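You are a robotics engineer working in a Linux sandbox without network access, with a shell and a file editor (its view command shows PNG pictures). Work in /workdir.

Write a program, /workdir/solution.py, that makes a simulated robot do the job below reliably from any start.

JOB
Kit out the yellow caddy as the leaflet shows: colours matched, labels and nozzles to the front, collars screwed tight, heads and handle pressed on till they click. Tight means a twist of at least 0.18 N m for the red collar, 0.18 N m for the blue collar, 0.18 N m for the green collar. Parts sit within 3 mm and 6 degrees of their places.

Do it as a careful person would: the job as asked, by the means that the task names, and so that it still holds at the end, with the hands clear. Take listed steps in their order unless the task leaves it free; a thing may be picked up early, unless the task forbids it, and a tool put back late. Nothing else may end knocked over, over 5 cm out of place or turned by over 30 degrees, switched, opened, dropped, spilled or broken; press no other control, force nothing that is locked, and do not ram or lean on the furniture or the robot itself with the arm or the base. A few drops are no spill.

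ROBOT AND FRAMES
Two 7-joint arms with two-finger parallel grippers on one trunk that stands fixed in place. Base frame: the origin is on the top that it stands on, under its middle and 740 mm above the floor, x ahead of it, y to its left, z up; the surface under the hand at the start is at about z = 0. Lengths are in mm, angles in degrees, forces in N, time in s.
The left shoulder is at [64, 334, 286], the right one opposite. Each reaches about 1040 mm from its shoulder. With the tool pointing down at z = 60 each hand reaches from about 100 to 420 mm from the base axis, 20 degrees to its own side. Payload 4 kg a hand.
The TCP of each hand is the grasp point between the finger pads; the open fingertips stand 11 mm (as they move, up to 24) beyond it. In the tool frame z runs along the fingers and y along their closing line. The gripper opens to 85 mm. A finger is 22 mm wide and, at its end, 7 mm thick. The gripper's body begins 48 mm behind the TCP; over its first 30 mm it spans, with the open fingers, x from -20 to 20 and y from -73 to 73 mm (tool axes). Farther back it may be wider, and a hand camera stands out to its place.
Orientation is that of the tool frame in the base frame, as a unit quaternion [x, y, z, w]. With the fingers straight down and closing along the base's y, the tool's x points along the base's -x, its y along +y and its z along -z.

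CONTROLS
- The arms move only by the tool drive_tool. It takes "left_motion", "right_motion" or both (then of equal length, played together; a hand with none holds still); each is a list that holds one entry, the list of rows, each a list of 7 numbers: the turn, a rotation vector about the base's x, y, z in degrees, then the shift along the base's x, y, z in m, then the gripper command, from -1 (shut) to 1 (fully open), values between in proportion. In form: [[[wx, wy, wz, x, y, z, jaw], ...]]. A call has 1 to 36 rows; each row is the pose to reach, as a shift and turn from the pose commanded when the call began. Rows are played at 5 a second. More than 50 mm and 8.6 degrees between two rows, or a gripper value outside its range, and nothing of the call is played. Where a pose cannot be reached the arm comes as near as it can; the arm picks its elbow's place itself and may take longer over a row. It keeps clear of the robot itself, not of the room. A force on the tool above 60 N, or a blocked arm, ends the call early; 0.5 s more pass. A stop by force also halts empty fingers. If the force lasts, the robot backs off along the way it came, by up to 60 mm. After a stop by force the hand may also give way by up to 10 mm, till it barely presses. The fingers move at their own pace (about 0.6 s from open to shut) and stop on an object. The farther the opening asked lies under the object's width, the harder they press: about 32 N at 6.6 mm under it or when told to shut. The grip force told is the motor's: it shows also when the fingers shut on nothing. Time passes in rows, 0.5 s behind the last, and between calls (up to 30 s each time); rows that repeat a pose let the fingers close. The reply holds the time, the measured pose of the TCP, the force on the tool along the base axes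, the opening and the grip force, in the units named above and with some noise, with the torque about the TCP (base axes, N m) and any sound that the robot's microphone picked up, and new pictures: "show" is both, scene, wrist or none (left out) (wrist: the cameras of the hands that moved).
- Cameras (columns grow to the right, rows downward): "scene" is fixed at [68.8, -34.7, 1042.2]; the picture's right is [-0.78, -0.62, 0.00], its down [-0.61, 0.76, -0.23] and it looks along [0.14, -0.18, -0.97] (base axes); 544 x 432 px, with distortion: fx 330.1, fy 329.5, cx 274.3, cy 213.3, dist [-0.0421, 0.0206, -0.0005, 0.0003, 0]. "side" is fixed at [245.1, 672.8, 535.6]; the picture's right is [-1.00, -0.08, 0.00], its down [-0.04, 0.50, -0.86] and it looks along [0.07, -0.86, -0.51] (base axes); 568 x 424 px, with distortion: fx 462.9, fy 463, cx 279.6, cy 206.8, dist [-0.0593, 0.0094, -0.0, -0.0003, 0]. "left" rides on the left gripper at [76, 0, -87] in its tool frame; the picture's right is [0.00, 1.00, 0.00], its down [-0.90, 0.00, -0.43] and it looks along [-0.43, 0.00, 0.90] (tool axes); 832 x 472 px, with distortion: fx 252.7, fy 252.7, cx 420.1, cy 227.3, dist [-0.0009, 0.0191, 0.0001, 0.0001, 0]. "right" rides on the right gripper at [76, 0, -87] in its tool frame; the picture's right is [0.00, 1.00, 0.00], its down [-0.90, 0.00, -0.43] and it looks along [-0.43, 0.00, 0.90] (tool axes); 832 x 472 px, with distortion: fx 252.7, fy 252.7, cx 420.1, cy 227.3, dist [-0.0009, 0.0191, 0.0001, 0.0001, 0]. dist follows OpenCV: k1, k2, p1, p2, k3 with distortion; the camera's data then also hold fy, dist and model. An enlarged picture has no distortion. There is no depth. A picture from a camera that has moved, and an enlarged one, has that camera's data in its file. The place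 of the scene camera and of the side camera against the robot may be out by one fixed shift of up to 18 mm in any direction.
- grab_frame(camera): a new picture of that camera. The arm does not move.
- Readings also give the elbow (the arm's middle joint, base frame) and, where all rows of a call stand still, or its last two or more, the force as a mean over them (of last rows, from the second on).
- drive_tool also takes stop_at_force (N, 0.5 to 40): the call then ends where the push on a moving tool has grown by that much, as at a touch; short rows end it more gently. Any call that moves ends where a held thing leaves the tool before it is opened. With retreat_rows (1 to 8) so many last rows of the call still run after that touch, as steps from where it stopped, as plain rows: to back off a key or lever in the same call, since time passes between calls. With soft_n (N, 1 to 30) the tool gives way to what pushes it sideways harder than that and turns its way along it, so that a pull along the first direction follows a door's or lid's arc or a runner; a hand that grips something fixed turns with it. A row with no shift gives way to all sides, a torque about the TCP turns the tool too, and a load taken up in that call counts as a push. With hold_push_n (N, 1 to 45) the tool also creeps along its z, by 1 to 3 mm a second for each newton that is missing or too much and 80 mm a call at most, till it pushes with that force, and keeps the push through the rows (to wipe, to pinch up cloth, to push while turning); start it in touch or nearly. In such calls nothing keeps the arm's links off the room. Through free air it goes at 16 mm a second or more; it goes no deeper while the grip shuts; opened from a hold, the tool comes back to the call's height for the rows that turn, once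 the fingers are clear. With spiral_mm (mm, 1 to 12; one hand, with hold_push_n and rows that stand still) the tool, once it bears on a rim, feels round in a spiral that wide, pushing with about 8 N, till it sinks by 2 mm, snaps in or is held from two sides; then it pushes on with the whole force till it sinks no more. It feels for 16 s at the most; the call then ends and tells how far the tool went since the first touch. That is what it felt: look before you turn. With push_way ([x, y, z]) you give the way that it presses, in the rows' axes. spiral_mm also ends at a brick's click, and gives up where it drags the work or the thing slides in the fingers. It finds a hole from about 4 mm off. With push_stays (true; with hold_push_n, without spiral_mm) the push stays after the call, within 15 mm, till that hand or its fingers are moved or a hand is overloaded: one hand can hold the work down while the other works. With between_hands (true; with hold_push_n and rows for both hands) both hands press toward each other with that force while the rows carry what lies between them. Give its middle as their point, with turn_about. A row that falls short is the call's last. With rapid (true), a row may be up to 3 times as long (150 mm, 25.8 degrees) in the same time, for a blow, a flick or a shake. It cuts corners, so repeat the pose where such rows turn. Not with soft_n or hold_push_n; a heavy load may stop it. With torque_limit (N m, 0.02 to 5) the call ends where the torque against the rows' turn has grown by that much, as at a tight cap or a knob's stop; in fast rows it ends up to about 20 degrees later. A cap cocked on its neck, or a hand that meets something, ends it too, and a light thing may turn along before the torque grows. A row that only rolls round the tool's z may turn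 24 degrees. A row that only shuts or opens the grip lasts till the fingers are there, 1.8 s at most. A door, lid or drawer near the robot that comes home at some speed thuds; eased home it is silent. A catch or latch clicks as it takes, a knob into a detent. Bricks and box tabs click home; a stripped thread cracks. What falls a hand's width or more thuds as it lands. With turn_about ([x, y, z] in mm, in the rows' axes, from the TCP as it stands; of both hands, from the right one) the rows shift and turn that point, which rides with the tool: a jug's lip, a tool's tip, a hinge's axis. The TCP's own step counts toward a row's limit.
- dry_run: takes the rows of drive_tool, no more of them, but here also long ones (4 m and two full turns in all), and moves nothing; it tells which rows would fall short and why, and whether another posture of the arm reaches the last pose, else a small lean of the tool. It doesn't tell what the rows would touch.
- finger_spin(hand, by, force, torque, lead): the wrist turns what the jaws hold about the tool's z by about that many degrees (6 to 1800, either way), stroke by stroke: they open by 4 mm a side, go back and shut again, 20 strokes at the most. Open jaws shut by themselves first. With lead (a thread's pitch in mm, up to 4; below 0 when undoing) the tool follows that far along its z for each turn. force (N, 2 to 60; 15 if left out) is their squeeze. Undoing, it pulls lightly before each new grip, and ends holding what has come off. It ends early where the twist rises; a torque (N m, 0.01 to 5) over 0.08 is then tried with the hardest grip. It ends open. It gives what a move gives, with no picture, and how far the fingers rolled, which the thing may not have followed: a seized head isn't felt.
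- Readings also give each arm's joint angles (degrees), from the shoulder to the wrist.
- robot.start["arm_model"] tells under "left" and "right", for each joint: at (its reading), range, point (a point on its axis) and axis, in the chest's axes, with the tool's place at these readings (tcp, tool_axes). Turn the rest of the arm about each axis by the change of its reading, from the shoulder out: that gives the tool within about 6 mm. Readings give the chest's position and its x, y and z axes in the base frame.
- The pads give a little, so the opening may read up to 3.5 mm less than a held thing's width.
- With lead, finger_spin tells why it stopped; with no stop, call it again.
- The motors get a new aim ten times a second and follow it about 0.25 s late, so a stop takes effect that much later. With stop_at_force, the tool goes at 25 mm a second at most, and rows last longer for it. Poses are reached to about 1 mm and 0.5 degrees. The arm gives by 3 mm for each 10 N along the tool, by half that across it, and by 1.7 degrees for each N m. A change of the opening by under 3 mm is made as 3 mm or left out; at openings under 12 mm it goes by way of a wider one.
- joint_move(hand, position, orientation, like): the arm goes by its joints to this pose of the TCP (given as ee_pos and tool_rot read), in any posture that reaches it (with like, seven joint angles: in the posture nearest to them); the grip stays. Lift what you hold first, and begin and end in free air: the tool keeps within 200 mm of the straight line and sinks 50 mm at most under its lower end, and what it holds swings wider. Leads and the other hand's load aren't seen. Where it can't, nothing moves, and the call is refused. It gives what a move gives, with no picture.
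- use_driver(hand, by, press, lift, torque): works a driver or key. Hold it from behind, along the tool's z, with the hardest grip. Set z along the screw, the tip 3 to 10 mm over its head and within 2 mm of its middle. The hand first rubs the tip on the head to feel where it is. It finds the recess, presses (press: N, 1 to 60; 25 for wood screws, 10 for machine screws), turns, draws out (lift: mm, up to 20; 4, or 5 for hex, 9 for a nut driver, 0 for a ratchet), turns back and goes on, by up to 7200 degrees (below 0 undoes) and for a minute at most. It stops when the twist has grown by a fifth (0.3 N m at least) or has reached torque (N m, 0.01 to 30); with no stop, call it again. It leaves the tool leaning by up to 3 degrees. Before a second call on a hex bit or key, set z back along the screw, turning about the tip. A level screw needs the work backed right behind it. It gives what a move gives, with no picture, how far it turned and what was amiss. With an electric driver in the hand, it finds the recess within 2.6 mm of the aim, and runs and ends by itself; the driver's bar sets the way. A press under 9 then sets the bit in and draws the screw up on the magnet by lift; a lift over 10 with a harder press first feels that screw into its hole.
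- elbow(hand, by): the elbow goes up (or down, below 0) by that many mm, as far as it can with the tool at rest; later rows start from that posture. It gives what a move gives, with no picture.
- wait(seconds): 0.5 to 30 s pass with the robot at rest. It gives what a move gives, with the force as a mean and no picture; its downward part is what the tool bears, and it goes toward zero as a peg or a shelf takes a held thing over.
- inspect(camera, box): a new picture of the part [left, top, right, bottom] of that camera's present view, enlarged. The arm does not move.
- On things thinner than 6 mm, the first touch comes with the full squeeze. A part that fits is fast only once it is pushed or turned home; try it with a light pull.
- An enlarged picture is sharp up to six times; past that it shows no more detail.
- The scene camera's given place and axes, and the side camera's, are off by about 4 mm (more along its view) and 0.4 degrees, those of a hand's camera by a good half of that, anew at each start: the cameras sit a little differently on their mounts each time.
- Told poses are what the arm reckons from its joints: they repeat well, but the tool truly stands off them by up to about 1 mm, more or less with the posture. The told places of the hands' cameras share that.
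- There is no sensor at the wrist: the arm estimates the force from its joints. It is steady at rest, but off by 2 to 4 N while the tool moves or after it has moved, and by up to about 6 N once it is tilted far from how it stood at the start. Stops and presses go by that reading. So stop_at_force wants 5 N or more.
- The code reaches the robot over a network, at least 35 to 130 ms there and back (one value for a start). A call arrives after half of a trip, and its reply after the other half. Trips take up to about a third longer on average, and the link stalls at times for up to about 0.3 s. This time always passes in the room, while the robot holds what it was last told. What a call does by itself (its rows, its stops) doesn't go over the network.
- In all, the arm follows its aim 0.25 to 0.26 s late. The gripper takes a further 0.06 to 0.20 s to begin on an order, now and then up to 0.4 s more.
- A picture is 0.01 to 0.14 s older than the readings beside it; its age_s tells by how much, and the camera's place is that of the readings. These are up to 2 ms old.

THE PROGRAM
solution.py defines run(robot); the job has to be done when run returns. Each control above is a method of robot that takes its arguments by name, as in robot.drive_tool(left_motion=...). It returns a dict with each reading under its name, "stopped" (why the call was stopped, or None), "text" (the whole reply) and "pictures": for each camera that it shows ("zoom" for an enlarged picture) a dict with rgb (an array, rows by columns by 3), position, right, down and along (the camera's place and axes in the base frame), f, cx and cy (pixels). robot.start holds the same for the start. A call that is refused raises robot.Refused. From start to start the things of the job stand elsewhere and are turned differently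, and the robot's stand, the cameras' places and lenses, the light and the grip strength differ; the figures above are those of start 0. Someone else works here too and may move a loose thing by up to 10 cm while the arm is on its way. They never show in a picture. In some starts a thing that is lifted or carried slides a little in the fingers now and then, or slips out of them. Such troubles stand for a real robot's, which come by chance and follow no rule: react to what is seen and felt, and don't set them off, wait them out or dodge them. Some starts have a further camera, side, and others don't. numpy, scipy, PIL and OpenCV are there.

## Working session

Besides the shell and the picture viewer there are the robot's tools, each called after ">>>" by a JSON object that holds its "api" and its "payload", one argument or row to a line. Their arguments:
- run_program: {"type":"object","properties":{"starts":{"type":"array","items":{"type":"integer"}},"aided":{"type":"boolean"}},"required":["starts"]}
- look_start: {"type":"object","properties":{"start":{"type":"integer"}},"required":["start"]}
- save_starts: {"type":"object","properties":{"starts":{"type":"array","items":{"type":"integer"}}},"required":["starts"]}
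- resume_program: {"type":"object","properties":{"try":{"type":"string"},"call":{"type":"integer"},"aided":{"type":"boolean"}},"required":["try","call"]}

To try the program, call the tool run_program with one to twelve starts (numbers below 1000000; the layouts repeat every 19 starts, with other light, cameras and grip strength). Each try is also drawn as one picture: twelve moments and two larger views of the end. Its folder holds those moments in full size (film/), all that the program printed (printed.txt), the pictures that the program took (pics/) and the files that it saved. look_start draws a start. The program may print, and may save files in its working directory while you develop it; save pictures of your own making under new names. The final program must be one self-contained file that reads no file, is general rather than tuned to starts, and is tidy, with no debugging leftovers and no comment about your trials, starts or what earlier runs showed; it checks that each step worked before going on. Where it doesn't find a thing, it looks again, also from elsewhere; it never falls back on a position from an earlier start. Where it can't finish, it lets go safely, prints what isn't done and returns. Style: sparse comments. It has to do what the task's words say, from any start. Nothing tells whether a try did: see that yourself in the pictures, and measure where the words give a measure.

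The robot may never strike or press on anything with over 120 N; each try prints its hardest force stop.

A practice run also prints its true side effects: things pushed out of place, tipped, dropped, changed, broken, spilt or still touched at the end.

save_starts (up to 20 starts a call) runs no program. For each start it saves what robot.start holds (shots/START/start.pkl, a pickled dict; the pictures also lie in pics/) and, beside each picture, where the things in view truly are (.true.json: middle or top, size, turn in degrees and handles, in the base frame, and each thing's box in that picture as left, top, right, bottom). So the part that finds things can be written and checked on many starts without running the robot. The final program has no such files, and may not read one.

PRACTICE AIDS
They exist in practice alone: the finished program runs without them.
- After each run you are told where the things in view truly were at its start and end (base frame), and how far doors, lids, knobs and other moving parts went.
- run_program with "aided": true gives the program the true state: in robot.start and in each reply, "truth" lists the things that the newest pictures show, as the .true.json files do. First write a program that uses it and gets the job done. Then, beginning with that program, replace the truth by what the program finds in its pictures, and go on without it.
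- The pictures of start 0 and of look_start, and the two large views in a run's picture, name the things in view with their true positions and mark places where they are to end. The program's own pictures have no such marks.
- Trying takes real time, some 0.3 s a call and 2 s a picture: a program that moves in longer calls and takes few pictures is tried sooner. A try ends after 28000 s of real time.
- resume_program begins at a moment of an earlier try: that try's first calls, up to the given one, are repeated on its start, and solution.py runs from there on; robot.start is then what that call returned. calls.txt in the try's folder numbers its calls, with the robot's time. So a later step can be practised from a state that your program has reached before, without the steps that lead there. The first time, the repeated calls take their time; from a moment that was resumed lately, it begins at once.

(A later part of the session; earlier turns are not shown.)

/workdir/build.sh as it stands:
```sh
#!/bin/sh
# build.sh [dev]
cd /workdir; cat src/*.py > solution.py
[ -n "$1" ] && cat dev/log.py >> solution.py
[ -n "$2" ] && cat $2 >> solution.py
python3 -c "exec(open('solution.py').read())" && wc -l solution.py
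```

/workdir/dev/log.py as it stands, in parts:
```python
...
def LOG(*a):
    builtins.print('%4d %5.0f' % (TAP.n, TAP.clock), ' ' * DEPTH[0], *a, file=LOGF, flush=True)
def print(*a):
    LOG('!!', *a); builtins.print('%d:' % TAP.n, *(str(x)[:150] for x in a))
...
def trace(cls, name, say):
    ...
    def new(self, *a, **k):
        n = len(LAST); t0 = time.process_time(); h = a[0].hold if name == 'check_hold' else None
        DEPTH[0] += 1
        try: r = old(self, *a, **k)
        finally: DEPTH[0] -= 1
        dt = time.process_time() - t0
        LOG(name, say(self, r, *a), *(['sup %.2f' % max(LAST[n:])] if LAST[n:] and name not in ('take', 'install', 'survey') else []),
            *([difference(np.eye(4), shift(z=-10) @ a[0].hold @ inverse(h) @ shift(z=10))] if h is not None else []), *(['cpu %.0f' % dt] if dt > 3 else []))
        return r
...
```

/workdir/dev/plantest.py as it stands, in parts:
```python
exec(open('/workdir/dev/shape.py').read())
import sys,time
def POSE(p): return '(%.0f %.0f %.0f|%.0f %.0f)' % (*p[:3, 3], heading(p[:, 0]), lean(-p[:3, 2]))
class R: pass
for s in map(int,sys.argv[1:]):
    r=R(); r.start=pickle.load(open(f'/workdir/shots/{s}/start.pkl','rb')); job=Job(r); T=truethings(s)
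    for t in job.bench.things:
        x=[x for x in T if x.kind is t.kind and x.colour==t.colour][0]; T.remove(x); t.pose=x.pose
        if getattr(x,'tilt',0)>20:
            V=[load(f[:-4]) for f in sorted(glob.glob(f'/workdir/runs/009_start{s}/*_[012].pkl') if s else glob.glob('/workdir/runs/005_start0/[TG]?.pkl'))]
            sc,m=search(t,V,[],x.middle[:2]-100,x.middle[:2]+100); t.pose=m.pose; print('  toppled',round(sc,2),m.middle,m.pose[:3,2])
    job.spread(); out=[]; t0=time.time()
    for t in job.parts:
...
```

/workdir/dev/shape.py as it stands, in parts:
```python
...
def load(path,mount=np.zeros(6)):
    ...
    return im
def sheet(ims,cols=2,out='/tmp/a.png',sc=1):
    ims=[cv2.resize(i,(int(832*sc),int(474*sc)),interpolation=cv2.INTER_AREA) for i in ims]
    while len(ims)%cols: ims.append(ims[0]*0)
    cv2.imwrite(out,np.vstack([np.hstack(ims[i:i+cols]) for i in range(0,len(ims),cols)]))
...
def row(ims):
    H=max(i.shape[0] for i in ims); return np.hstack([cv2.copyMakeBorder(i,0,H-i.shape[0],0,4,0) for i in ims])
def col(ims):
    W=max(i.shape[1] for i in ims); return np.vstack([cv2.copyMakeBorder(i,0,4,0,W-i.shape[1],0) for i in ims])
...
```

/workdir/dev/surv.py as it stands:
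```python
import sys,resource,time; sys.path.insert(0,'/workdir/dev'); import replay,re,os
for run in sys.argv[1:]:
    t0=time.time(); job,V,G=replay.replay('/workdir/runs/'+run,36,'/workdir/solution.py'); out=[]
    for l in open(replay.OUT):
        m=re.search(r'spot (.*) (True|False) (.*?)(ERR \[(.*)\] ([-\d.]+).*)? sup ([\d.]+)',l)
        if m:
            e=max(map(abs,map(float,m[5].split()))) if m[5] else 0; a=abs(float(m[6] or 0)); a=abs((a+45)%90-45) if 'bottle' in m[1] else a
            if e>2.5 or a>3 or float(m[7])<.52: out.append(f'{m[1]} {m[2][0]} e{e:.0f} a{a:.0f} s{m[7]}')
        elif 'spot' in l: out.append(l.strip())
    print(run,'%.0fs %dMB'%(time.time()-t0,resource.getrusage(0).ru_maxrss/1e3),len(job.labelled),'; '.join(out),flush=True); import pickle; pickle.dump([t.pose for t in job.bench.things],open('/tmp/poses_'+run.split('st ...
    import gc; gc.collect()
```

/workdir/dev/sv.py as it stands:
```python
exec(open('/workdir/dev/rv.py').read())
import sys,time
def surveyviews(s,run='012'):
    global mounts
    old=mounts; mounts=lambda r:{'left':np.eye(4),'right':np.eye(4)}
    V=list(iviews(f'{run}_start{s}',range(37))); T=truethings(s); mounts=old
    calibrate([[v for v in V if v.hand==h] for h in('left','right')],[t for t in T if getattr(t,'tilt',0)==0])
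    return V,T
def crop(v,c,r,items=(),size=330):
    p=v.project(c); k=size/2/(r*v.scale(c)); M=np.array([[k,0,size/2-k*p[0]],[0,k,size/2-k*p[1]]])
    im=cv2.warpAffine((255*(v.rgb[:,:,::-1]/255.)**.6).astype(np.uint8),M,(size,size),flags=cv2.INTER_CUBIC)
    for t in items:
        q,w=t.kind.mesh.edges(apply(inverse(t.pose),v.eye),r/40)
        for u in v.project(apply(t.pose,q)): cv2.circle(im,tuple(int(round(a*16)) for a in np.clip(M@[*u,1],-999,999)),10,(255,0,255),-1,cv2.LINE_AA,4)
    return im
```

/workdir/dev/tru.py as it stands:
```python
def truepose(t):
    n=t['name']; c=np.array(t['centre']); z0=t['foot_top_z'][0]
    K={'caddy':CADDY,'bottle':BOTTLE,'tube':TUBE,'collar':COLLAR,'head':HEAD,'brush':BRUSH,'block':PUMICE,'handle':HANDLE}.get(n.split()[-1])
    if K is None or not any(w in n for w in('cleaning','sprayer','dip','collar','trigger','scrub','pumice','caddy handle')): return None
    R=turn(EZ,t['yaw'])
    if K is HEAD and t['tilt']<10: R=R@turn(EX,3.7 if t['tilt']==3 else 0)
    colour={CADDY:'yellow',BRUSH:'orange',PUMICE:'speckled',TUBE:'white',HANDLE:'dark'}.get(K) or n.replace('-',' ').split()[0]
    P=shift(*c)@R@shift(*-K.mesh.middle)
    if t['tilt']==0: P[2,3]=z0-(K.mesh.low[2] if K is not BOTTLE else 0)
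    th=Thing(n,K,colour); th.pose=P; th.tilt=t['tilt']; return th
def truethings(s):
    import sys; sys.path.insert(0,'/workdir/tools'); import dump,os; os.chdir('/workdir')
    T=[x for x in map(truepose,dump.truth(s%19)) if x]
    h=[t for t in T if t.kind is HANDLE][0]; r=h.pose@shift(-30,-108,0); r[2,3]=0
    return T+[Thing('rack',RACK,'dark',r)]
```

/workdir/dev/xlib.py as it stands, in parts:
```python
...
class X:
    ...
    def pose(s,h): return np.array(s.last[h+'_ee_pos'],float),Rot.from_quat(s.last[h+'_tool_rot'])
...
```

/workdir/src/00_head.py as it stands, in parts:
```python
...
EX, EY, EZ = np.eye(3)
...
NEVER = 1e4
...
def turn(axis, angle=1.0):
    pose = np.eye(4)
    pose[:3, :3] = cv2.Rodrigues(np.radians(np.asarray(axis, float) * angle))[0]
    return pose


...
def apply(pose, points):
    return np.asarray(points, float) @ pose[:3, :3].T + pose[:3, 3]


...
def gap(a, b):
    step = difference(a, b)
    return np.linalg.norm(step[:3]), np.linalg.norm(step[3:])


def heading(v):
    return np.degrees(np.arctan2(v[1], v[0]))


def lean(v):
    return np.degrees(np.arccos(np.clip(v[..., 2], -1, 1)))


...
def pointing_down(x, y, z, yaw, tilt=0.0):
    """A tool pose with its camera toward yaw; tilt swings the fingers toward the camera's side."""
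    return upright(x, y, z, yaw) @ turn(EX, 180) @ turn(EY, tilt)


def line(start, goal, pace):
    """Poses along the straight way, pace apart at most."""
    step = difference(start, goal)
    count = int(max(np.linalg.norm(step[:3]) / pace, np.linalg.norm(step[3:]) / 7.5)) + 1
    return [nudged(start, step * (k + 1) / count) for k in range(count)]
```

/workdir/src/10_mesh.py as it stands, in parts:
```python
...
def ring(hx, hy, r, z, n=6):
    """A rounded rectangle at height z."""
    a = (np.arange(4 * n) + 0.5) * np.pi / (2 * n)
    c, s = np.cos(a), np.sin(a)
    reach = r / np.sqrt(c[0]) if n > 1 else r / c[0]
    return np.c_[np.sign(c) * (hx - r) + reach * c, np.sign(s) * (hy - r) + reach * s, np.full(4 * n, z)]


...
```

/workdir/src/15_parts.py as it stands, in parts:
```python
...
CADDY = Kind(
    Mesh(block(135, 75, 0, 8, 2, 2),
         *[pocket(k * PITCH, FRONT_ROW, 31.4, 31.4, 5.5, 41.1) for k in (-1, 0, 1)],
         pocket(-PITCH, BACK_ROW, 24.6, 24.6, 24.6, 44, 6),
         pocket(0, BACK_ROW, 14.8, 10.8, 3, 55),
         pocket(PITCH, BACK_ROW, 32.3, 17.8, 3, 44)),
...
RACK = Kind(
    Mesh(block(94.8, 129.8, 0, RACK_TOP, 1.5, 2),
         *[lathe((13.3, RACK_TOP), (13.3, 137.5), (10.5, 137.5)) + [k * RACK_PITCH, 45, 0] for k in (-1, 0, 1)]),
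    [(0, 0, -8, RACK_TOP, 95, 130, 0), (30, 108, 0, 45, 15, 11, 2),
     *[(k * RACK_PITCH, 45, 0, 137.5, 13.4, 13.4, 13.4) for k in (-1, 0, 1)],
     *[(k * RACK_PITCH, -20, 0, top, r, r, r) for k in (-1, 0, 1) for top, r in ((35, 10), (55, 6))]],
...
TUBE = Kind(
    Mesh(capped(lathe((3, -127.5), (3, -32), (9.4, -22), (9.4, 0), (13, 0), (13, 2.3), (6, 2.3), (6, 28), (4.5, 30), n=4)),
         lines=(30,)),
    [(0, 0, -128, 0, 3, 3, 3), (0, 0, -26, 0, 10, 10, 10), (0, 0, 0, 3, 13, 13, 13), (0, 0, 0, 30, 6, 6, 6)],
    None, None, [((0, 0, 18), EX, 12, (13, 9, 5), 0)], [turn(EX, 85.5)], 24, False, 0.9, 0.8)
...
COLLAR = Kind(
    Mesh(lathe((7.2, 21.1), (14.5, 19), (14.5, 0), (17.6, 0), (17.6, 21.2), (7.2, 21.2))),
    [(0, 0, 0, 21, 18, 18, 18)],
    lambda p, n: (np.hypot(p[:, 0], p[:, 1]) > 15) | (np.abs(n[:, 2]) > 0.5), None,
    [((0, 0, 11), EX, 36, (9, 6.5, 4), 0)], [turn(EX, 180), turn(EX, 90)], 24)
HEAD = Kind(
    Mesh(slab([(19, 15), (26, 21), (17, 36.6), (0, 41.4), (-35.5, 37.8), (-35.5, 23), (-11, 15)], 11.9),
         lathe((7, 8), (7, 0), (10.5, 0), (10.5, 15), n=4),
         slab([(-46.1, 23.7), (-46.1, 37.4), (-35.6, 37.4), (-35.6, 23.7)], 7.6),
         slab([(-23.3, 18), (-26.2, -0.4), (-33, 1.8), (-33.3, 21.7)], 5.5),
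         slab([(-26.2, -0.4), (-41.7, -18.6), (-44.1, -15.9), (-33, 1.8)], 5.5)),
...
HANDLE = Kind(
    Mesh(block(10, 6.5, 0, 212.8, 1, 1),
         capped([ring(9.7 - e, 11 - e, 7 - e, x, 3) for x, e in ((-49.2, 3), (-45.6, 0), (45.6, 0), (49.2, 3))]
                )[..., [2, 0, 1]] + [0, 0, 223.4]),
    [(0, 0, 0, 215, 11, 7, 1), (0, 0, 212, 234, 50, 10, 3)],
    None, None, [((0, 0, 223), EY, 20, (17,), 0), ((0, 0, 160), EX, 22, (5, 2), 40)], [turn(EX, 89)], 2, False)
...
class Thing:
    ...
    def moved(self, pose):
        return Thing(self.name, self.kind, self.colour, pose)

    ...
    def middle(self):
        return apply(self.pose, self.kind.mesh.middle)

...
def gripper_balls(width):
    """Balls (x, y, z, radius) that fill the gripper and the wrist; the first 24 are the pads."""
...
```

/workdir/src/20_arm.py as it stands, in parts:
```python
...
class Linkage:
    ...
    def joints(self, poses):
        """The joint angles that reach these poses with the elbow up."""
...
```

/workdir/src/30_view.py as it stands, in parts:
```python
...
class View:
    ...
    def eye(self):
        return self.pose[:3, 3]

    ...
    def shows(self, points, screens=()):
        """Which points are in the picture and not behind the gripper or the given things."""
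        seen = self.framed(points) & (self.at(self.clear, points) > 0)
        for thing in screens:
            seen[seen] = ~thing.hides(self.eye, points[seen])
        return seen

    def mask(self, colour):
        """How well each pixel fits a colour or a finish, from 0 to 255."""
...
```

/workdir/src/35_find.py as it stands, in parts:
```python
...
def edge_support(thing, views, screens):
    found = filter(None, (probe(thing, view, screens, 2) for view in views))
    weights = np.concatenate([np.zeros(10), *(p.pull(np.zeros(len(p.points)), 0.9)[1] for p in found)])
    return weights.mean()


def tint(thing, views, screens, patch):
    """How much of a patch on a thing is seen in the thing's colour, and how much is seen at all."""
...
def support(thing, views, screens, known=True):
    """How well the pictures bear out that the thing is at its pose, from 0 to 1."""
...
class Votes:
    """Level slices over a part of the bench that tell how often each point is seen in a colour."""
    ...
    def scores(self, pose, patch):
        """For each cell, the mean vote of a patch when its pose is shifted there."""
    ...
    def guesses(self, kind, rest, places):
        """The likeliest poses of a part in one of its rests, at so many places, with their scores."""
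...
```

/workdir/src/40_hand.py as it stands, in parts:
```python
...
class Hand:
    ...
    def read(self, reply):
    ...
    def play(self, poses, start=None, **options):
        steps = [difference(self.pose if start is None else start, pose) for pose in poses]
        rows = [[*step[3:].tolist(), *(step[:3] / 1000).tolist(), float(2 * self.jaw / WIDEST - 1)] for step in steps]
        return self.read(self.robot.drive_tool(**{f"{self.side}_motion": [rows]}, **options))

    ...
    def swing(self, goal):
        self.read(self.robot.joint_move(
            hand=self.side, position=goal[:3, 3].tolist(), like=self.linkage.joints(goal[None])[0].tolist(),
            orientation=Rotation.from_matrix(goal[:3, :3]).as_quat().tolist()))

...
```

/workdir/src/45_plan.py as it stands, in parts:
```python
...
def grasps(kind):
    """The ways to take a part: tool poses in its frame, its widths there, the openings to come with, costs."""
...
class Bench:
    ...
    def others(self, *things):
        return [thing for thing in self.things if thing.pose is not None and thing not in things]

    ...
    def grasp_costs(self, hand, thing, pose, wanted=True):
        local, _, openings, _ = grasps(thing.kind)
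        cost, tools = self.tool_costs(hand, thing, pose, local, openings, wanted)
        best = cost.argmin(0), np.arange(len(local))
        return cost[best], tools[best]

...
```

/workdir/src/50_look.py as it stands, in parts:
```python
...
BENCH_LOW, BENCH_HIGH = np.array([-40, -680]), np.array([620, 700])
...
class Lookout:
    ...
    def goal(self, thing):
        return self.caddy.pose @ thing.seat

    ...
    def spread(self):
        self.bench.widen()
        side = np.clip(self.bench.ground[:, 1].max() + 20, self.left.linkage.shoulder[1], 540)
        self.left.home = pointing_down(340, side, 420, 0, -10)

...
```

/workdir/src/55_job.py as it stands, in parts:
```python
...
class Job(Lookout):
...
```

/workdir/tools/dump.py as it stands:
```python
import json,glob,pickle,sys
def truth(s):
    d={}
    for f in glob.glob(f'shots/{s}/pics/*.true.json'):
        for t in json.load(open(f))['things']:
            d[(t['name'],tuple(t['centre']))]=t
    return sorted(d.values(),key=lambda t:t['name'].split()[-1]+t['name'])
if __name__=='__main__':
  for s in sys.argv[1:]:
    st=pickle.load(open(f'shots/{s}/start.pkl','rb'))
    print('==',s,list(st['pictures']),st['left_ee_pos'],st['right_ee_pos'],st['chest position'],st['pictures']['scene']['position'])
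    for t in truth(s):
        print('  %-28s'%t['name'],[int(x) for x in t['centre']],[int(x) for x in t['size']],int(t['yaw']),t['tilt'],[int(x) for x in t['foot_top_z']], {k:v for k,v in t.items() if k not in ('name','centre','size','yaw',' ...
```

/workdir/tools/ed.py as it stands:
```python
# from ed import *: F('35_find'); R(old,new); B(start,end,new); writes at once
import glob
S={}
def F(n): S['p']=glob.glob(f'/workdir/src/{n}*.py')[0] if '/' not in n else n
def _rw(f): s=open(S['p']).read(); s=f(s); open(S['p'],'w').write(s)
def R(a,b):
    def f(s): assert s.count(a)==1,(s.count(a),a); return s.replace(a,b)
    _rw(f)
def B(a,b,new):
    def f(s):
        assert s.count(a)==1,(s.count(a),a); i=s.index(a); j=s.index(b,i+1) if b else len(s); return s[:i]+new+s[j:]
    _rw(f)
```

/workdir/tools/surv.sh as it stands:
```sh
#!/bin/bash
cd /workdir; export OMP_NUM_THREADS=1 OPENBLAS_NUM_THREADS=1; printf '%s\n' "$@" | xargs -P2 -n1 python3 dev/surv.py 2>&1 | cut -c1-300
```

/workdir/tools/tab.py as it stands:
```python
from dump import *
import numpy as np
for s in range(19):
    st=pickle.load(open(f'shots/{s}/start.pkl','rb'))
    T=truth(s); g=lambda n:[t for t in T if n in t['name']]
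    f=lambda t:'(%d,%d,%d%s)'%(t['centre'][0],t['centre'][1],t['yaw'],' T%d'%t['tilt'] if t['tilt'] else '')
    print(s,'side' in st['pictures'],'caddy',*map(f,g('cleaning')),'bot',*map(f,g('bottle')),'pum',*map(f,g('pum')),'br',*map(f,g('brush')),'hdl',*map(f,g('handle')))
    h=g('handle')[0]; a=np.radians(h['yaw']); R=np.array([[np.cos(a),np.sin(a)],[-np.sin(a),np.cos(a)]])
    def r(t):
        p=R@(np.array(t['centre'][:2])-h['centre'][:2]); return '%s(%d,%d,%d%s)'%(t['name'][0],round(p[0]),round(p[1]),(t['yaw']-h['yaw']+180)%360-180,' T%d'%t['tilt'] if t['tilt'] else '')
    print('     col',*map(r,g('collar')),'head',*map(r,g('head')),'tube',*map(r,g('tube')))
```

```bash
cd /workdir && cat > /tmp/q.py <<'EOF'
exec(open('/workdir/dev/sv.py').read())
ims=[]
for s,n,r in ((24,'green-b',110),(34,'green-b',110),(21,'rack',200),(21,'caddy h',170)):
    V,T=surveyviews(s); t=[t for t in T if t.name.startswith(n)][0]; o=[x for x in T if x is not t]
    print('%-18s'%t.name[:18],t.middle.round(),'sup %.2f'%support(t,V,o,False),'noscr %.2f'%support(t,V,[],False),'edge %.2f'%edge_support(t,V,o),np.array(tint(t,V,o,t.kind.tinted)),np.array(tint(t,V,[],t.kind.tinted)),np.array(tint(t,V,[],t.kind.plain)))
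    W=[v for v in V if v.shows(t.middle[None])[0]]; W=[v for i,v in enumerate(W) if i==0 or np.linalg.norm(v.eye-W[i-1].eye)>10]
    it=[t.moved(pickle.load(open('/tmp/poses_21','rb'))[1])] if n=='rack' else []
    a=[crop(v,t.middle,r,it,300) for v in W[:6]]
    if s!=21:
        vo=Votes(V,t.colour,o,BENCH_LOW,BENCH_HIGH)
        print([('%.2f'%s,(t.moved(p).middle-t.middle).round()) for s,p in vo.guesses(t.kind,np.eye(4),3)])
        i,j=((t.middle[:2]-BENCH_LOW)/4).astype(int); print(vo.scores(turn(EZ,heading(t.pose[:,0])),t.kind.tinted)[i-2:i+3,j-2:j+3].max())
    for v in W: v.rgb=np.dstack([v.mask(t.colour)]*3)
    ims+=[row(a),row([crop(v,t.middle,r,(),150) for v in W[:6]])]
cv2.imwrite('/tmp/a.png',col(ims))
EOF
export OMP_NUM_THREADS=1 OPENBLAS_NUM_THREADS=1; python3 /tmp/q.py
```

```text
green-banded spray [388. 297.  71.] sup 0.58 noscr 0.58 edge 0.58 [0.4  0.65] [0.4  0.65] [0.  1.1]
[]
0.23482586
green-banded spray [421. 176.  71.] sup 0.60 noscr 0.60 edge 0.60 [0.33 0.64] [0.33 0.64] [0.   1.09]
[('0.21', array([-1.,  0., -0.]))]
0.2254024
rack               [ 314. -370.   69.] sup 0.79 noscr 0.65 edge 0.67 [2.38 2.47] [2.48 3.51] [1.02 5.24]
caddy handle       [ 408. -432.  125.] sup 0.61 noscr 0.60 edge 0.61 [0.63 0.7 ] [0.63 0.71] [0. 0.]
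```

View /tmp/a.png

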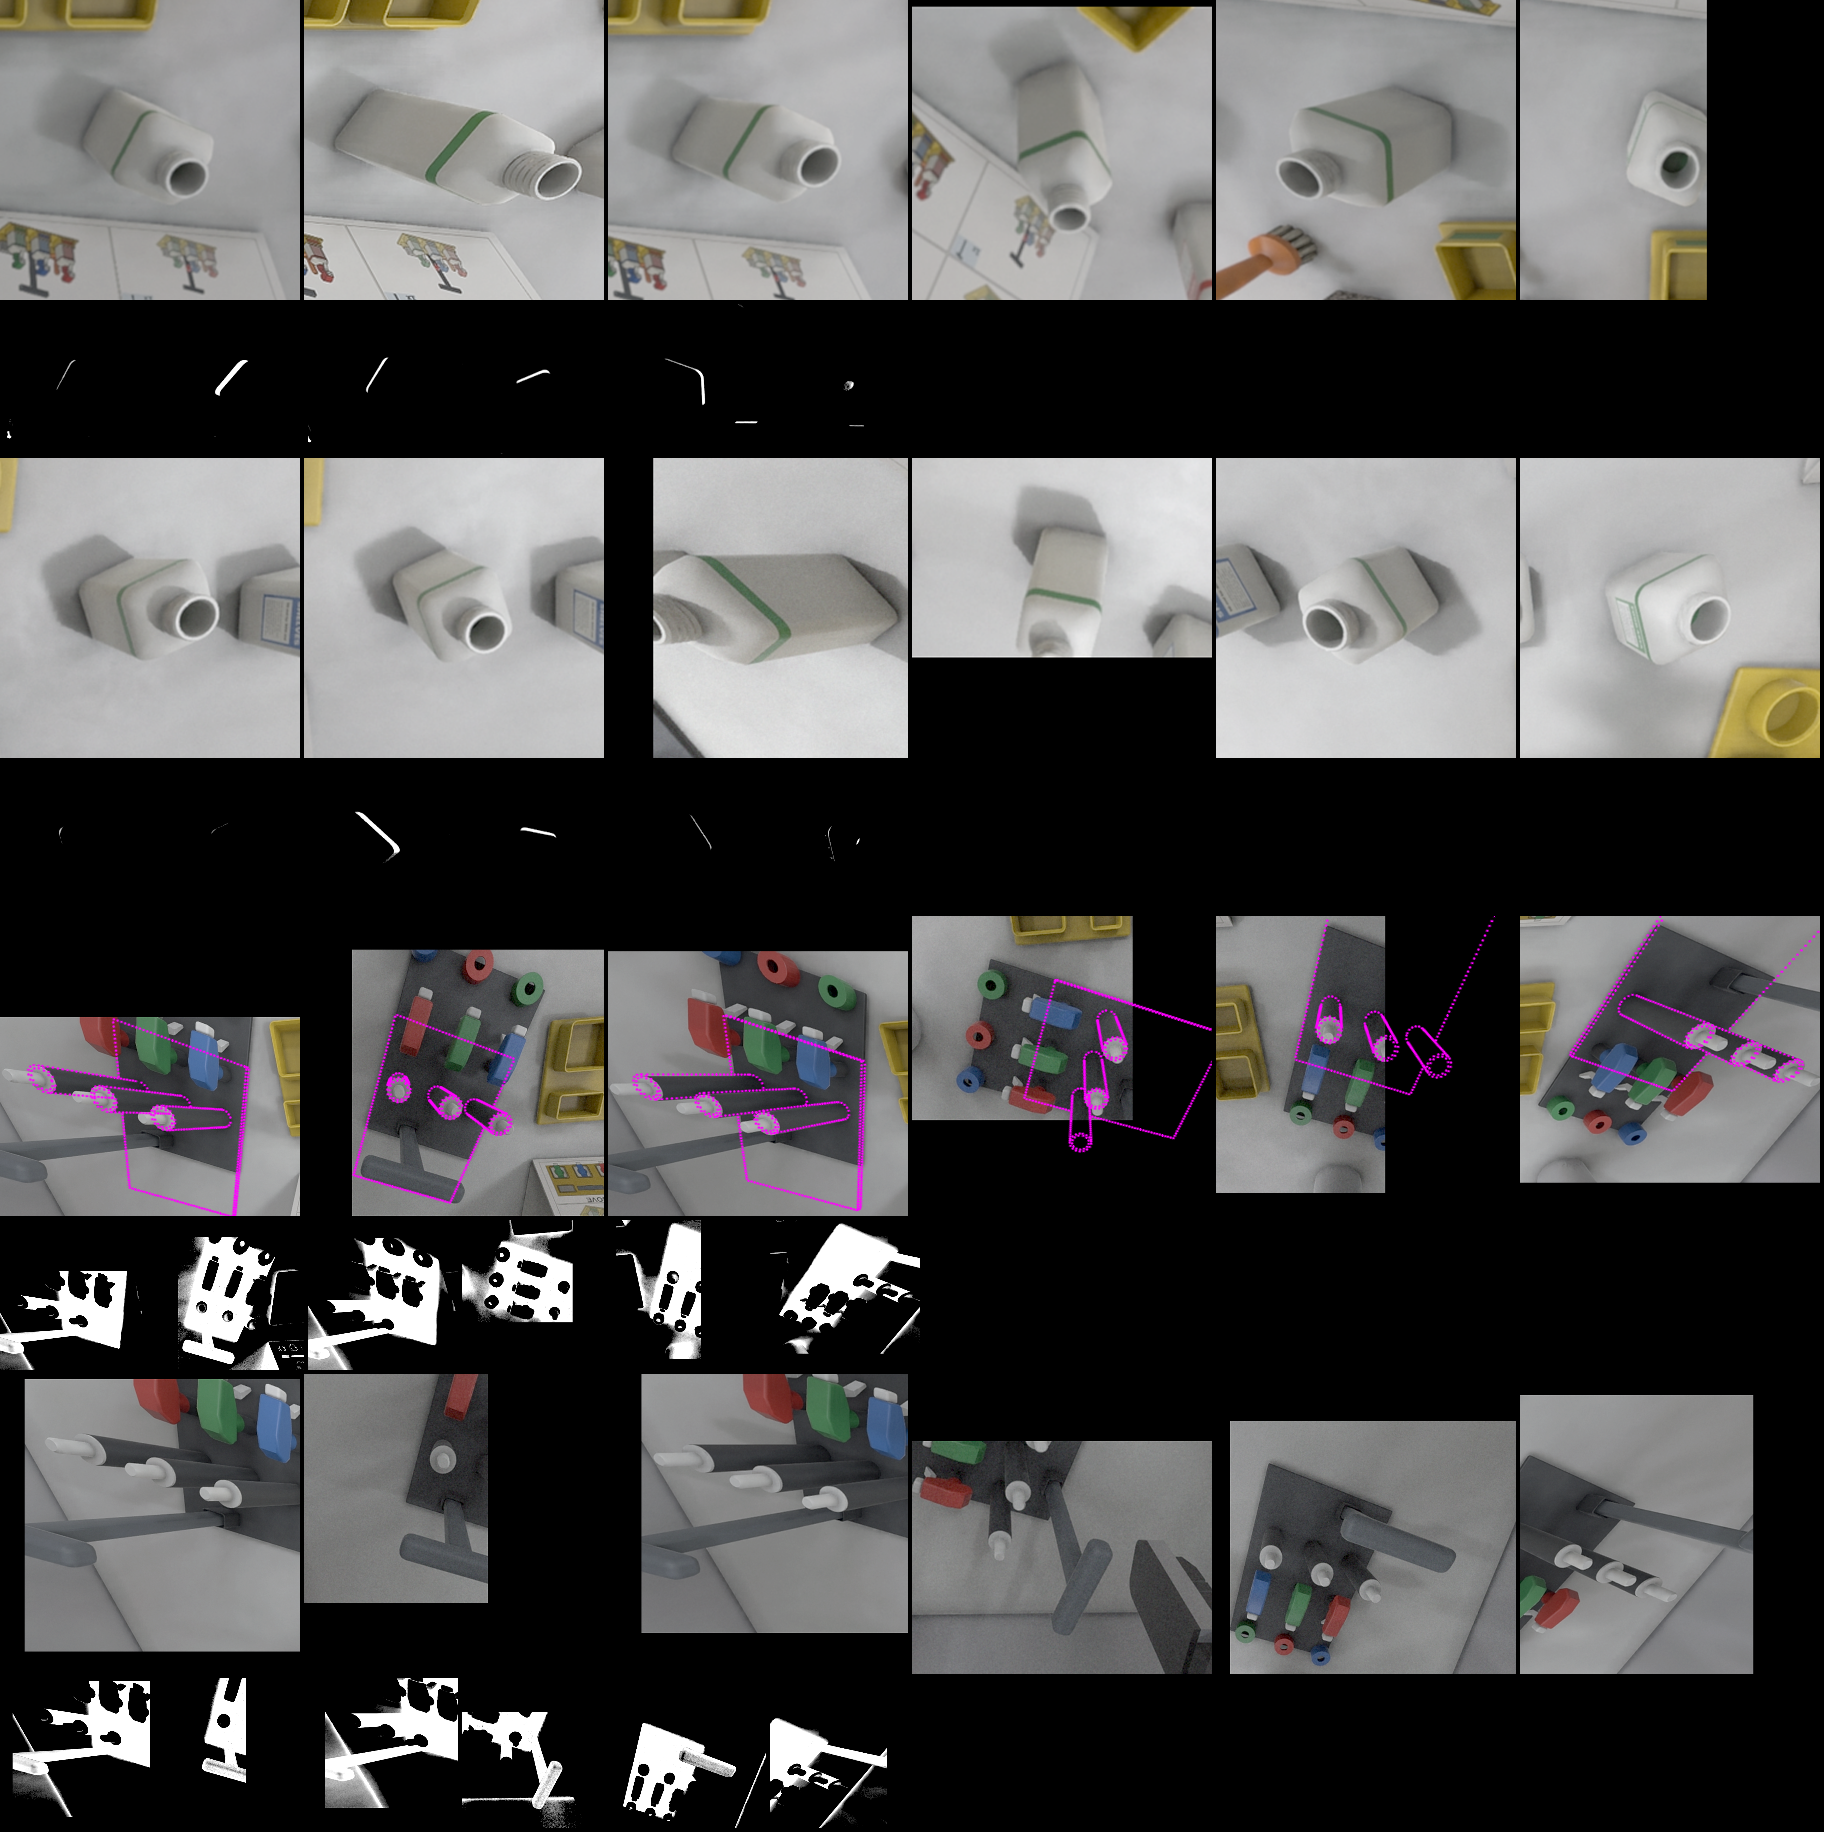

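```bash
cd /workdir && PYTHONPATH=tools python3 - <<'EOF'
from ed import *
F('35')
R("        mask = view.mask(colour)\n","        mask = cv2.dilate(view.mask(colour), None)\n")
R("max(0.21, 0.5 * best.max())","max(0.12 if len(kind.plain) else 0.21, 0.4 * best.max())")
F('15')
R("contrast=0.85, purity=0.7)","purity=0.7)")
F('50')
R("rest = COLLAR, RACK, TUBE, HEAD, HANDLE,","rest = COLLAR, RACK, HEAD, RACK, TUBE, HANDLE,")
EOF
./build.sh dev; tools/surv.sh $(cd runs; ls -d 012_* 011_*)
```

```text
1565 solution.py
011_start10 31s 372MB 2 
011_start17 33s 371MB 2 
011_start6 35s 371MB 2 caddy T e2 a1 s0.48
011_start9 35s 371MB 1 caddy T e2 a0 s0.48
012_start19 34s 370MB 2 red collar F e0 a0 s0.40; green head T e1 a93 s0.57
012_start20 34s 372MB 2 
012_start22 36s 370MB 3 
012_start21 47s 383MB 2 parts tray F e0 a0 s0.37
012_start23 30s 377MB 3 
012_start24 37s 370MB 1 
012_start26 34s 369MB 3 caddy T e2 a0 s0.48
012_start27 36s 371MB 2 red head T e3 a1 s0.64
012_start30 30s 375MB 2 
012_start31 34s 386MB 0 
012_start34 36s 371MB 2 caddy T e2 a0 s0.51; parts tray T e0 a0 s0.51
012_start35 34s 380MB 3 red head T e1 a56 s0.44
```

```bash
cd /workdir && mkdir -p dev/poses && cp /tmp/poses_* dev/poses/ && PYTHONPATH=tools python3 - <<'EOF'
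from ed import *
F('50')
R("rest = COLLAR, RACK,","rest = CADDY, COLLAR, RACK,")
F('/workdir/dev/plantest.py')
B("        if getattr(x,'tilt',0)>20:","    job.spread()","""        if getattr(x,'tilt',0)>20: t.pose=pickle.load(open(f'/workdir/dev/poses/poses_{s+19}','rb'))[job.bench.things.index(t)]
""")
EOF
cat > dev/pl.py <<'EOF'
exec(open('/workdir/dev/shape.py').read())
import sys,time
def POSE(p): return '(%.0f %.0f %.0f|%.0f %.0f)' % (*p[:3, 3], heading(p[:, 0]), lean(-p[:3, 2]))
class R: pass
def world(s,upto=None):
    r=R(); r.start=pickle.load(open(f'/workdir/shots/{s}/start.pkl','rb')); job=Job(r); T=truethings(s)
    for t in job.bench.things:
        x=[x for x in T if x.kind is t.kind and x.colour==t.colour][0]; T.remove(x); t.pose=x.pose
        if getattr(x,'tilt',0)>20: t.pose=pickle.load(open(f'/workdir/dev/poses/poses_{s+19}','rb'))[job.bench.things.index(t)]
    job.spread(); park(job)
    for t in job.parts if upto else []:
        if t.name==upto: return job,t
        t.pose=job.goal(t); t.aboard=t.done=True
    return job,None
def park(job):
    for h in job.hands: h.pose=h.home; h.joints=h.linkage.joints(h.pose[None])[0]; h.elbow=h.linkage.shoulder+[0,0,420]
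def top(job,tools=(),k=.5):
    im=np.full((int(700*k),int(1300*k),3),255,np.uint8); P=lambda p:np.int32(np.c_[650-p[...,1].ravel(),600-p[...,0].ravel()]*k)
    C={'red':(0,0,255),'blue':(255,0,0),'green':(0,160,0),'yellow':(0,200,230),'orange':(0,128,255)}
    for t in job.bench.others():
        for x,y,z0,z1,hx,hy,r in t.kind.solids:
            cv2.polylines(im,[cv2.convexHull(P(apply(t.pose,np.vstack([ring(hx,hy,max(r,.1),z) for z in(z0,z1)])+[x,y,0])))],True,C.get(t.colour,(80,80,80)))
    for c,r in ((np.zeros(3),68),*((h.linkage.shoulder,62) for h in job.hands)): cv2.circle(im,P(c)[0].tolist(),int(r*k),(0,0,0),2)
    cv2.polylines(im,[cv2.convexHull(P(job.bench.ground))],True,(200,200,200))
    for tl in tools:
        for b in gripper_balls(60): cv2.circle(im,P(apply(tl,b[:3]))[0].tolist(),int(b[3]*k),(255,0,255))
    return im
EOF
cat > /tmp/q.py <<'EOF'
exec(open('/workdir/dev/pl.py').read())
ims=[]
for s,n in ((0,'green head'),(16,'red head'),(4,'pumice block'),(5,'pumice block'),(7,'pumice block'),(3,'red collar')):
    job,t=world(s,n); ims.append(top(job)); print(s,n,t.middle)
    for h in job.hands:
        c,tl=job.bench.grasp_costs(h,t,t.pose); 
        print('  ',h.side,(c<NEVER).sum(),[(round(c[i]),POSE(tl[i]),float(grasps(t.kind)[1][i])) for i in np.argsort(c)[:3]])
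cv2.imwrite('/tmp/a.png',col([row(ims[i:i+2]) for i in (0,2,4)]))
EOF
export OMP_NUM_THREADS=1 OPENBLAS_NUM_THREADS=1; python3 /tmp/q.py
```

```text
0 green head [ 233.55 -397.81   19.91]
   left 0 [(10020, '(230 -411 38|-63 0)', 42.5), (10020, '(230 -411 38|-63 0)', 42.5), (10020, '(230 -411 34|-63 0)', 42.5)]
   right 0 [(10020, '(230 -411 38|-63 0)', 42.5), (10020, '(230 -411 38|-63 0)', 42.5), (10020, '(230 -411 34|-63 0)', 42.5)]
16 red head [ 246.22 -464.12   19.9 ]
   left 0 [(10020, '(235 -472 33|-103 0)', 42.5), (10020, '(235 -472 33|-103 0)', 42.5), (10020, '(235 -472 37|-103 0)', 42.5)]
   right 2 [(1635, '(232 -485 31|-103 52)', 42.5), (1635, '(232 -485 31|-103 52)', 42.5), (10020, '(232 -461 34|-13 0)', 73.0)]
4 pumice block [165.  238.   37.5]
   left 0 [(10023, '(165 238 62|-7 0)', 55.0), (10023, '(165 238 62|-7 0)', 55.0), (10023, '(165 238 62|-7 0)', 55.0)]
   right 0 [(10028, '(165 237 66|-97 8)', 26.0), (10028, '(165 237 66|-97 8)', 26.0), (10028, '(165 237 66|-97 8)', 26.0)]
5 pumice block [223.  417.   37.5]
   left 120 [(17, '(229 415 75|-15 23)', 55.0), (17, '(229 415 75|-15 23)', 55.0), (17, '(229 415 75|-15 23)', 55.0)]
   right 4 [(22, '(222 415 66|75 23)', 26.0), (22, '(222 415 66|75 23)', 26.0), (22, '(222 415 66|75 23)', 26.0)]
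7 pumice block [171.  417.   37.5]
   left 88 [(49, '(175 415 65|-29 45)', 26.0), (49, '(175 415 65|-29 45)', 26.0), (49, '(175 415 65|-29 45)', 26.0)]
   right 0 [(10024, '(171 417 62|61 8)', 55.0), (10024, '(171 417 62|61 8)', 55.0), (10024, '(171 417 62|61 8)', 55.0)]
3 red collar [ 159.  -352.    18.6]
   left 10 [(52, '(164 -350 38|22 15)', 36.0), (52, '(164 -350 38|22 15)', 36.0), (54, '(164 -350 38|22 15)', 36.0)]
   right 0 [(10005, '(167 -341 29|52 53)', 36.0), (10005, '(167 -341 29|52 53)', 36.0), (10005, '(167 -341 29|52 53)', 36.0)]
```

View /tmp/a.png

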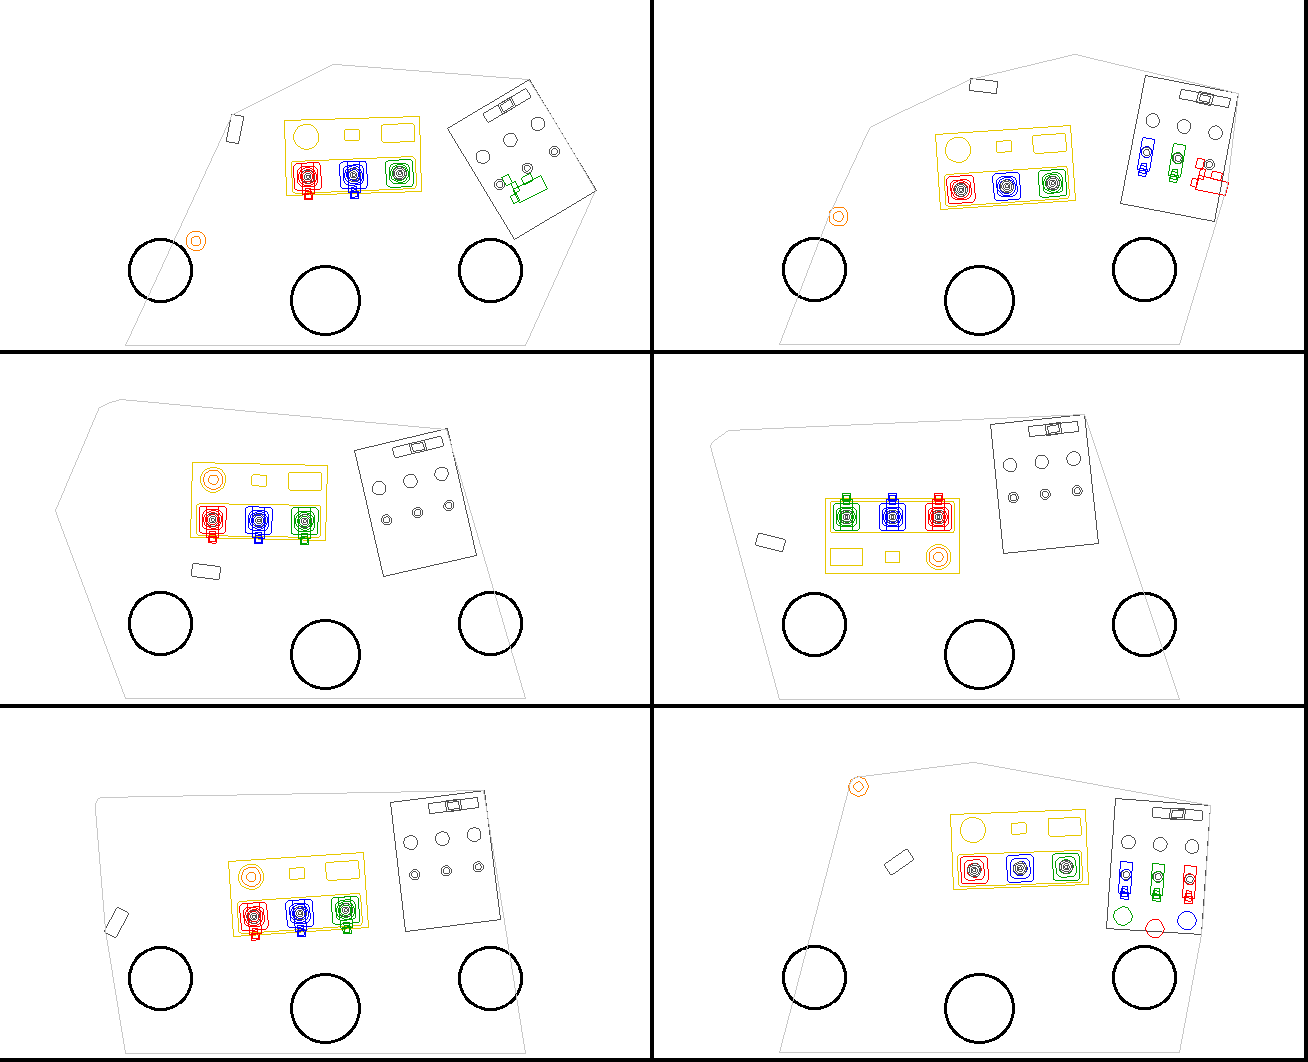

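```bash
cd /workdir && cat > dev/x_lim.py <<'EOF'
def _run(robot):
    job = Job(robot); h = job.left
    def go(g, tag=''):
        r = h.play(line(h.pose, g, 30)); LOG(tag, POSE(g), np.round(gap(h.pose, g), 1), h.joints, h.linkage.joints(g[None])[0][[3,4,5,6]], (r['stopped'] or '')[:80], [l[:150] for l in r['text'].split('\n') if not l.startswith(("left_", "right_", "chest", "clock"))][:2])
    for x, y, z in ((400, 334, 350), (300, 0, 280)):
        h.swing(pointing_down(x, y, z, 140 + heading([x - 64, y - 334])))
        for k in range(5): go(h.pose @ turn(EZ, -15))
        for k in range(2): go(h.pose @ turn(EZ, 45))
    h.swing(pointing_down(330, 334, 260, 0))
    for x in (280, 240, 210, 190, 170): go(pointing_down(x, 334, 200, 0))
EOF
./build.sh dev dev/x_lim.py; python3 tools/tab.py | cut -c1-220
```

```text
1575 solution.py
0 True caddy (288,-56,-88) bot (442,-36,81) (128,49,128) (264,165,107) pum (342,180,169) br (118,258,175) hdl (389,-364,-59)
     col b(33,-211,0) g(-95,-211,0) r(-31,-211,0) head b(-95,-138,0 T3) g(-51,-151,-45 T90) r(33,-139,0 T3) tube d(-94,-63,0) d(-30,-64,0) d(34,-64,0)
1 True caddy (324,146,-84) bot (469,68,-30) (467,257,-135) (169,123,115) pum (150,361,-65) br (406,413,-27) hdl (435,-210,-99)
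     col b(35,-211,0) g(-109,-226,75) r(-38,-230,72) head b(-93,-139,0 T3) g(-29,-139,0 T3) r(35,-139,0 T3) tube d(-93,-64,0) d(-29,-63,0) d(34,-63,0)
2 True caddy (321,-85,-86) bot (164,-16,-44) (254,169,32) (351,121,143) pum (420,303,159) br (362,227,-166) hdl (408,-432,-108)
     col b(53,-232,-147 T7) g(-95,-225,-121) r(-21,-230,-45) head b(-94,-139,0 T3) g(-30,-138,0 T3) r(34,-138,0 T3) tube d(-93,-63,0) d(-30,-62,0) d(34,-63,0)
3 True caddy (317,-81,-88) bot (156,260,56) (457,18,-56) (394,154,65) pum (292,160,125) br (443,241,144) hdl (388,-397,-94)
     col b(34,-211,0) g(-95,-211,0) r(-29,-232,-34) head b(-95,-139,0 T3) g(-30,-138,0 T3) r(34,-139,0 T3) tube d(-94,-63,0) d(-31,-63,0) d(34,-64,0)
4 True caddy (305,132,-91) bot (464,306,-25) (278,505,27) (476,421,-69) pum (165,238,83) br (307,355,-49) hdl (414,-186,-77)
     col b(35,-210,0) g(-93,-212,0) r(-38,-222,167) head b(-94,-139,0 T3) g(-30,-139,0 T3) r(35,-138,0 T3) tube d(-94,-64,0) d(-30,-63,0) d(35,-62,0)
5 True caddy (236,173,90) bot (33,175,-33) (389,297,158) (412,503,39) pum (223,417,-105) br (290,455,170) hdl (450,-149,-84)
     col b(36,-211,0) g(-111,-214,-100) r(-28,-211,0) head b(-93,-139,0 T3) g(-29,-139,0 T3) r(35,-138,0 T3) tube d(-93,-64,0) d(-30,-63,0) d(35,-63,0)
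6 True caddy (239,-14,5) bot (367,151,24) (449,365,126) (311,277,-64) pum (245,150,-117) br (87,164,-174) hdl (388,-273,-85)
     col b(36,-210,0) g(-93,-211,0) r(-28,-210,0) head b(-92,-138,0 T3) g(-29,-138,0 T3) r(35,-138,0 T3) tube d(-93,-63,0) d(-30,-63,0) d(35,-62,0)
7 True caddy (227,53,-86) bot (224,284,-19) (45,178,111) (363,159,-84) pum (171,417,151) br (404,441,-125) hdl (405,-257,-83)
     col b(35,-211,0) g(-93,-211,0) r(-29,-211,0) head b(-94,-139,0 T3) g(-29,-138,0 T3) r(34,-138,0 T3) tube d(-93,-63,0) d(-30,-63,0) d(35,-63,0)
8 True caddy (335,8,177) bot (392,320,168) (200,294,114) (301,282,42) pum (247,178,18) br (112,102,155) hdl (427,-317,-95)
     col b(33,-212,0) g(-96,-210,0) r(-32,-212,0) head b(-95,-138,0 T3) g(-31,-138,0 T3) r(33,-140,0 T3) tube d(-95,-63,0) d(-31,-63,0) d(34,-63,0)
9 True caddy (305,120,-90) bot (396,333,135) (303,426,149) (175,319,-30) pum (421,227,-87) br (438,497,-73) hdl (354,-163,-92)
     col b(37,-226,162) g(-94,-211,0) r(-30,-211,0) head b(-93,-138,0 T3) g(-30,-138,0 T3) r(35,-138,0 T3) tube d(-94,-63,0) d(-30,-63,0) d(34,-63,0)
10 True caddy (321,29,-92) bot (415,219,-178) (211,248,110) (321,232,59) pum (148,59,-9) br (406,446,33) hdl (398,-341,-106)
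     col b(34,-211,0) g(-93,-211,0) r(-30,-210,0) head b(-94,-138,0 T3) g(-30,-139,0 T3) r(34,-138,0 T3) tube d(-93,-62,0) d(-30,-63,0) d(35,-63,0)
11 True caddy (305,111,-83) bot (446,312,-102) (451,70,-108) (499,492,-126) pum (281,325,5) br (255,426,112) hdl (419,-219,-98)
     col b(33,-211,0) g(-95,-210,0) r(-31,-210,0) head b(-95,-138,0 T3) g(-31,-139,0 T3) r(34,-139,0 T3) tube d(-94,-63,0) d(-30,-63,0) d(34,-63,0)
12 True caddy (293,158,-86) bot (82,202,-176) (303,361,116) (119,435,-73) pum (389,417,-54) br (419,280,-65) hdl (350,-203,-104)
     col b(34,-211,0) g(-94,-211,0) r(-30,-211,0) head b(-93,-139,0 T3) g(-29,-139,0 T3) r(35,-139,0 T3) tube d(-93,-63,0) d(-30,-63,0) d(34,-64,0)
13 True caddy (251,10,-90) bot (456,294,85) (402,10,147) (134,195,-94) pum (223,323,-179) br (222,233,52) hdl (399,-329,-105)
     col b(51,-214,-5) g(-96,-211,0) r(-31,-211,0) head b(-94,-138,0 T3) g(-31,-139,-1 T3) r(33,-139,0 T3) tube d(-94,-62,0) d(-31,-63,0) d(34,-63,0)
14 True caddy (305,20,-90) bot (413,414,62) (137,50,-165) (444,14,68) pum (348,237,4) br (199,256,51) hdl (380,-354,-105)
     col b(37,-222,59) g(-96,-210,0) r(-32,-210,0) head b(-95,-138,0 T3) g(-31,-139,0 T3) r(33,-139,0 T3) tube d(-95,-63,0) d(-31,-63,0) d(34,-63,0)
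15 True caddy (292,-52,-91) bot (425,309,12) (421,176,-155) (422,-13,-110) pum (133,-97,-120) br (205,254,97) hdl (446,-402,-93)
     col b(32,-212,0) g(-96,-210,0) r(-30,-229,113) head b(-124,-142,-180 T107) g(-32,-139,0 T3) r(32,-138,0 T3) tube d(-95,-62,0) d(-31,-63,0) d(33,-63,0)
16 True caddy (265,-53,-86) bot (331,186,117) (458,-182,-61) (108,149,169) pum (428,-9,-97) br (167,281,105) hdl (403,-452,-101)
     col b(33,-211,0) g(-96,-210,0) r(-32,-210,0) head b(-94,-138,0 T3) g(-31,-138,0 T3) r(43,-152,-48 T90) tube d(-94,-62,0) d(-31,-62,0) d(34,-63,0)
17 True caddy (288,58,-92) bot (439,191,10) (253,445,103) (370,307,-85) pum (138,115,-102) br (426,-5,-21) hdl (374,-312,-114)
     col b(36,-211,0) g(-92,-212,0) r(-28,-210,0) head b(-92,-140,0 T3) g(-29,-139,0 T3) r(35,-139,0 T3) tube d(-93,-63,0) d(-29,-63,0) d(34,-62,0)
18 True caddy (283,-27,-87) bot (412,122,-77) (443,-57,-85) (170,216,-93) pum (310,255,-146) br (188,357,59) hdl (403,-319,-87)
     col b(35,-229,92) g(-95,-210,0) r(-31,-211,0) head b(-95,-138,0 T3) g(-31,-139,0 T3) r(33,-139,0 T3) tube d(-94,-62,0) d(-30,-62,0) d(33,-63,0)
```

>>> {"api": "run_program", "payload": {
  "starts": [3]
}}

```text
start 3: the program ran to its end; ended at 50 s after 22 calls; force stops 0; side effects: none; picture: runs/013_start3/film.png
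truly, at the start (base frame, mm): cleaning caddy middle [317.0, -81.0, 29.0], turned -88.0 degrees; red-banded sprayer bottle middle [394.0, 154.0, 70.0], turned 65.0 degrees; dip tube middle [332.0, -299.0, 88.0], turned -94.0 degrees; blue-banded sprayer bottle middle [156.0, 260.0, 70.0], turned 56.0 degrees; dip tube middle [327.0, -362.0, 88.0], turned -94.0 degrees; green-banded sprayer bottle middle [457.0, 18.0, 70.0], turned -56.0 degrees; dip tube middle [322.0, -426.0, 88.0], turned -94.0 degrees; scrubbing brush middle [443.0, 241.0, 59.0], turned 144.0 degrees; pumice block middle [292.0, 160.0, 38.0], turned 125.0 degrees; red collar middle [159.0, -352.0, 19.0], turned -128.0 degrees; red trigger head middle [247.0, -421.0, 46.0], turned -94.0 degrees; blue collar middle [175.0, -416.0, 19.0], turned -94.0 degrees; blue trigger head middle [256.0, -293.0, 46.0], turned -94.0 degrees; green collar middle [184.0, -288.0, 19.0], turned -94.0 degrees; green trigger head middle [252.0, -357.0, 46.0], turned -94.0 degrees; caddy handle middle [388.0, -397.0, 125.0], turned -94.0 degrees
truly, at the end (base frame, mm): cleaning caddy middle [317.0, -81.0, 29.0], turned -88.0 degrees; red-banded sprayer bottle middle [394.0, 154.0, 70.0], turned 65.0 degrees; dip tube middle [332.0, -299.0, 88.0], turned -94.0 degrees; blue-banded sprayer bottle middle [156.0, 260.0, 70.0], turned 56.0 degrees; dip tube middle [327.0, -362.0, 88.0], turned -94.0 degrees; green-banded sprayer bottle middle [457.0, 18.0, 70.0], turned -56.0 degrees; dip tube middle [322.0, -426.0, 88.0], turned -94.0 degrees; scrubbing brush middle [443.0, 241.0, 59.0], turned 144.0 degrees; pumice block middle [292.0, 160.0, 38.0], turned 125.0 degrees; red collar middle [159.0, -352.0, 19.0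], turned -128.0 degrees; red trigger head middle [247.0, -421.0, 46.0], turned -94.0 degrees; blue collar middle [175.0, -416.0, 19.0], turned -94.0 degrees; blue trigger head middle [256.0, -293.0, 46.0], turned -94.0 degrees; green collar middle [184.0, -288.0, 19.0], turned -94.0 degrees; green trigger head middle [252.0, -357.0, 46.0], turned -94.0 degrees; caddy handle middle [388.0, -397.0, 125.0], turned -94.0 degrees
```

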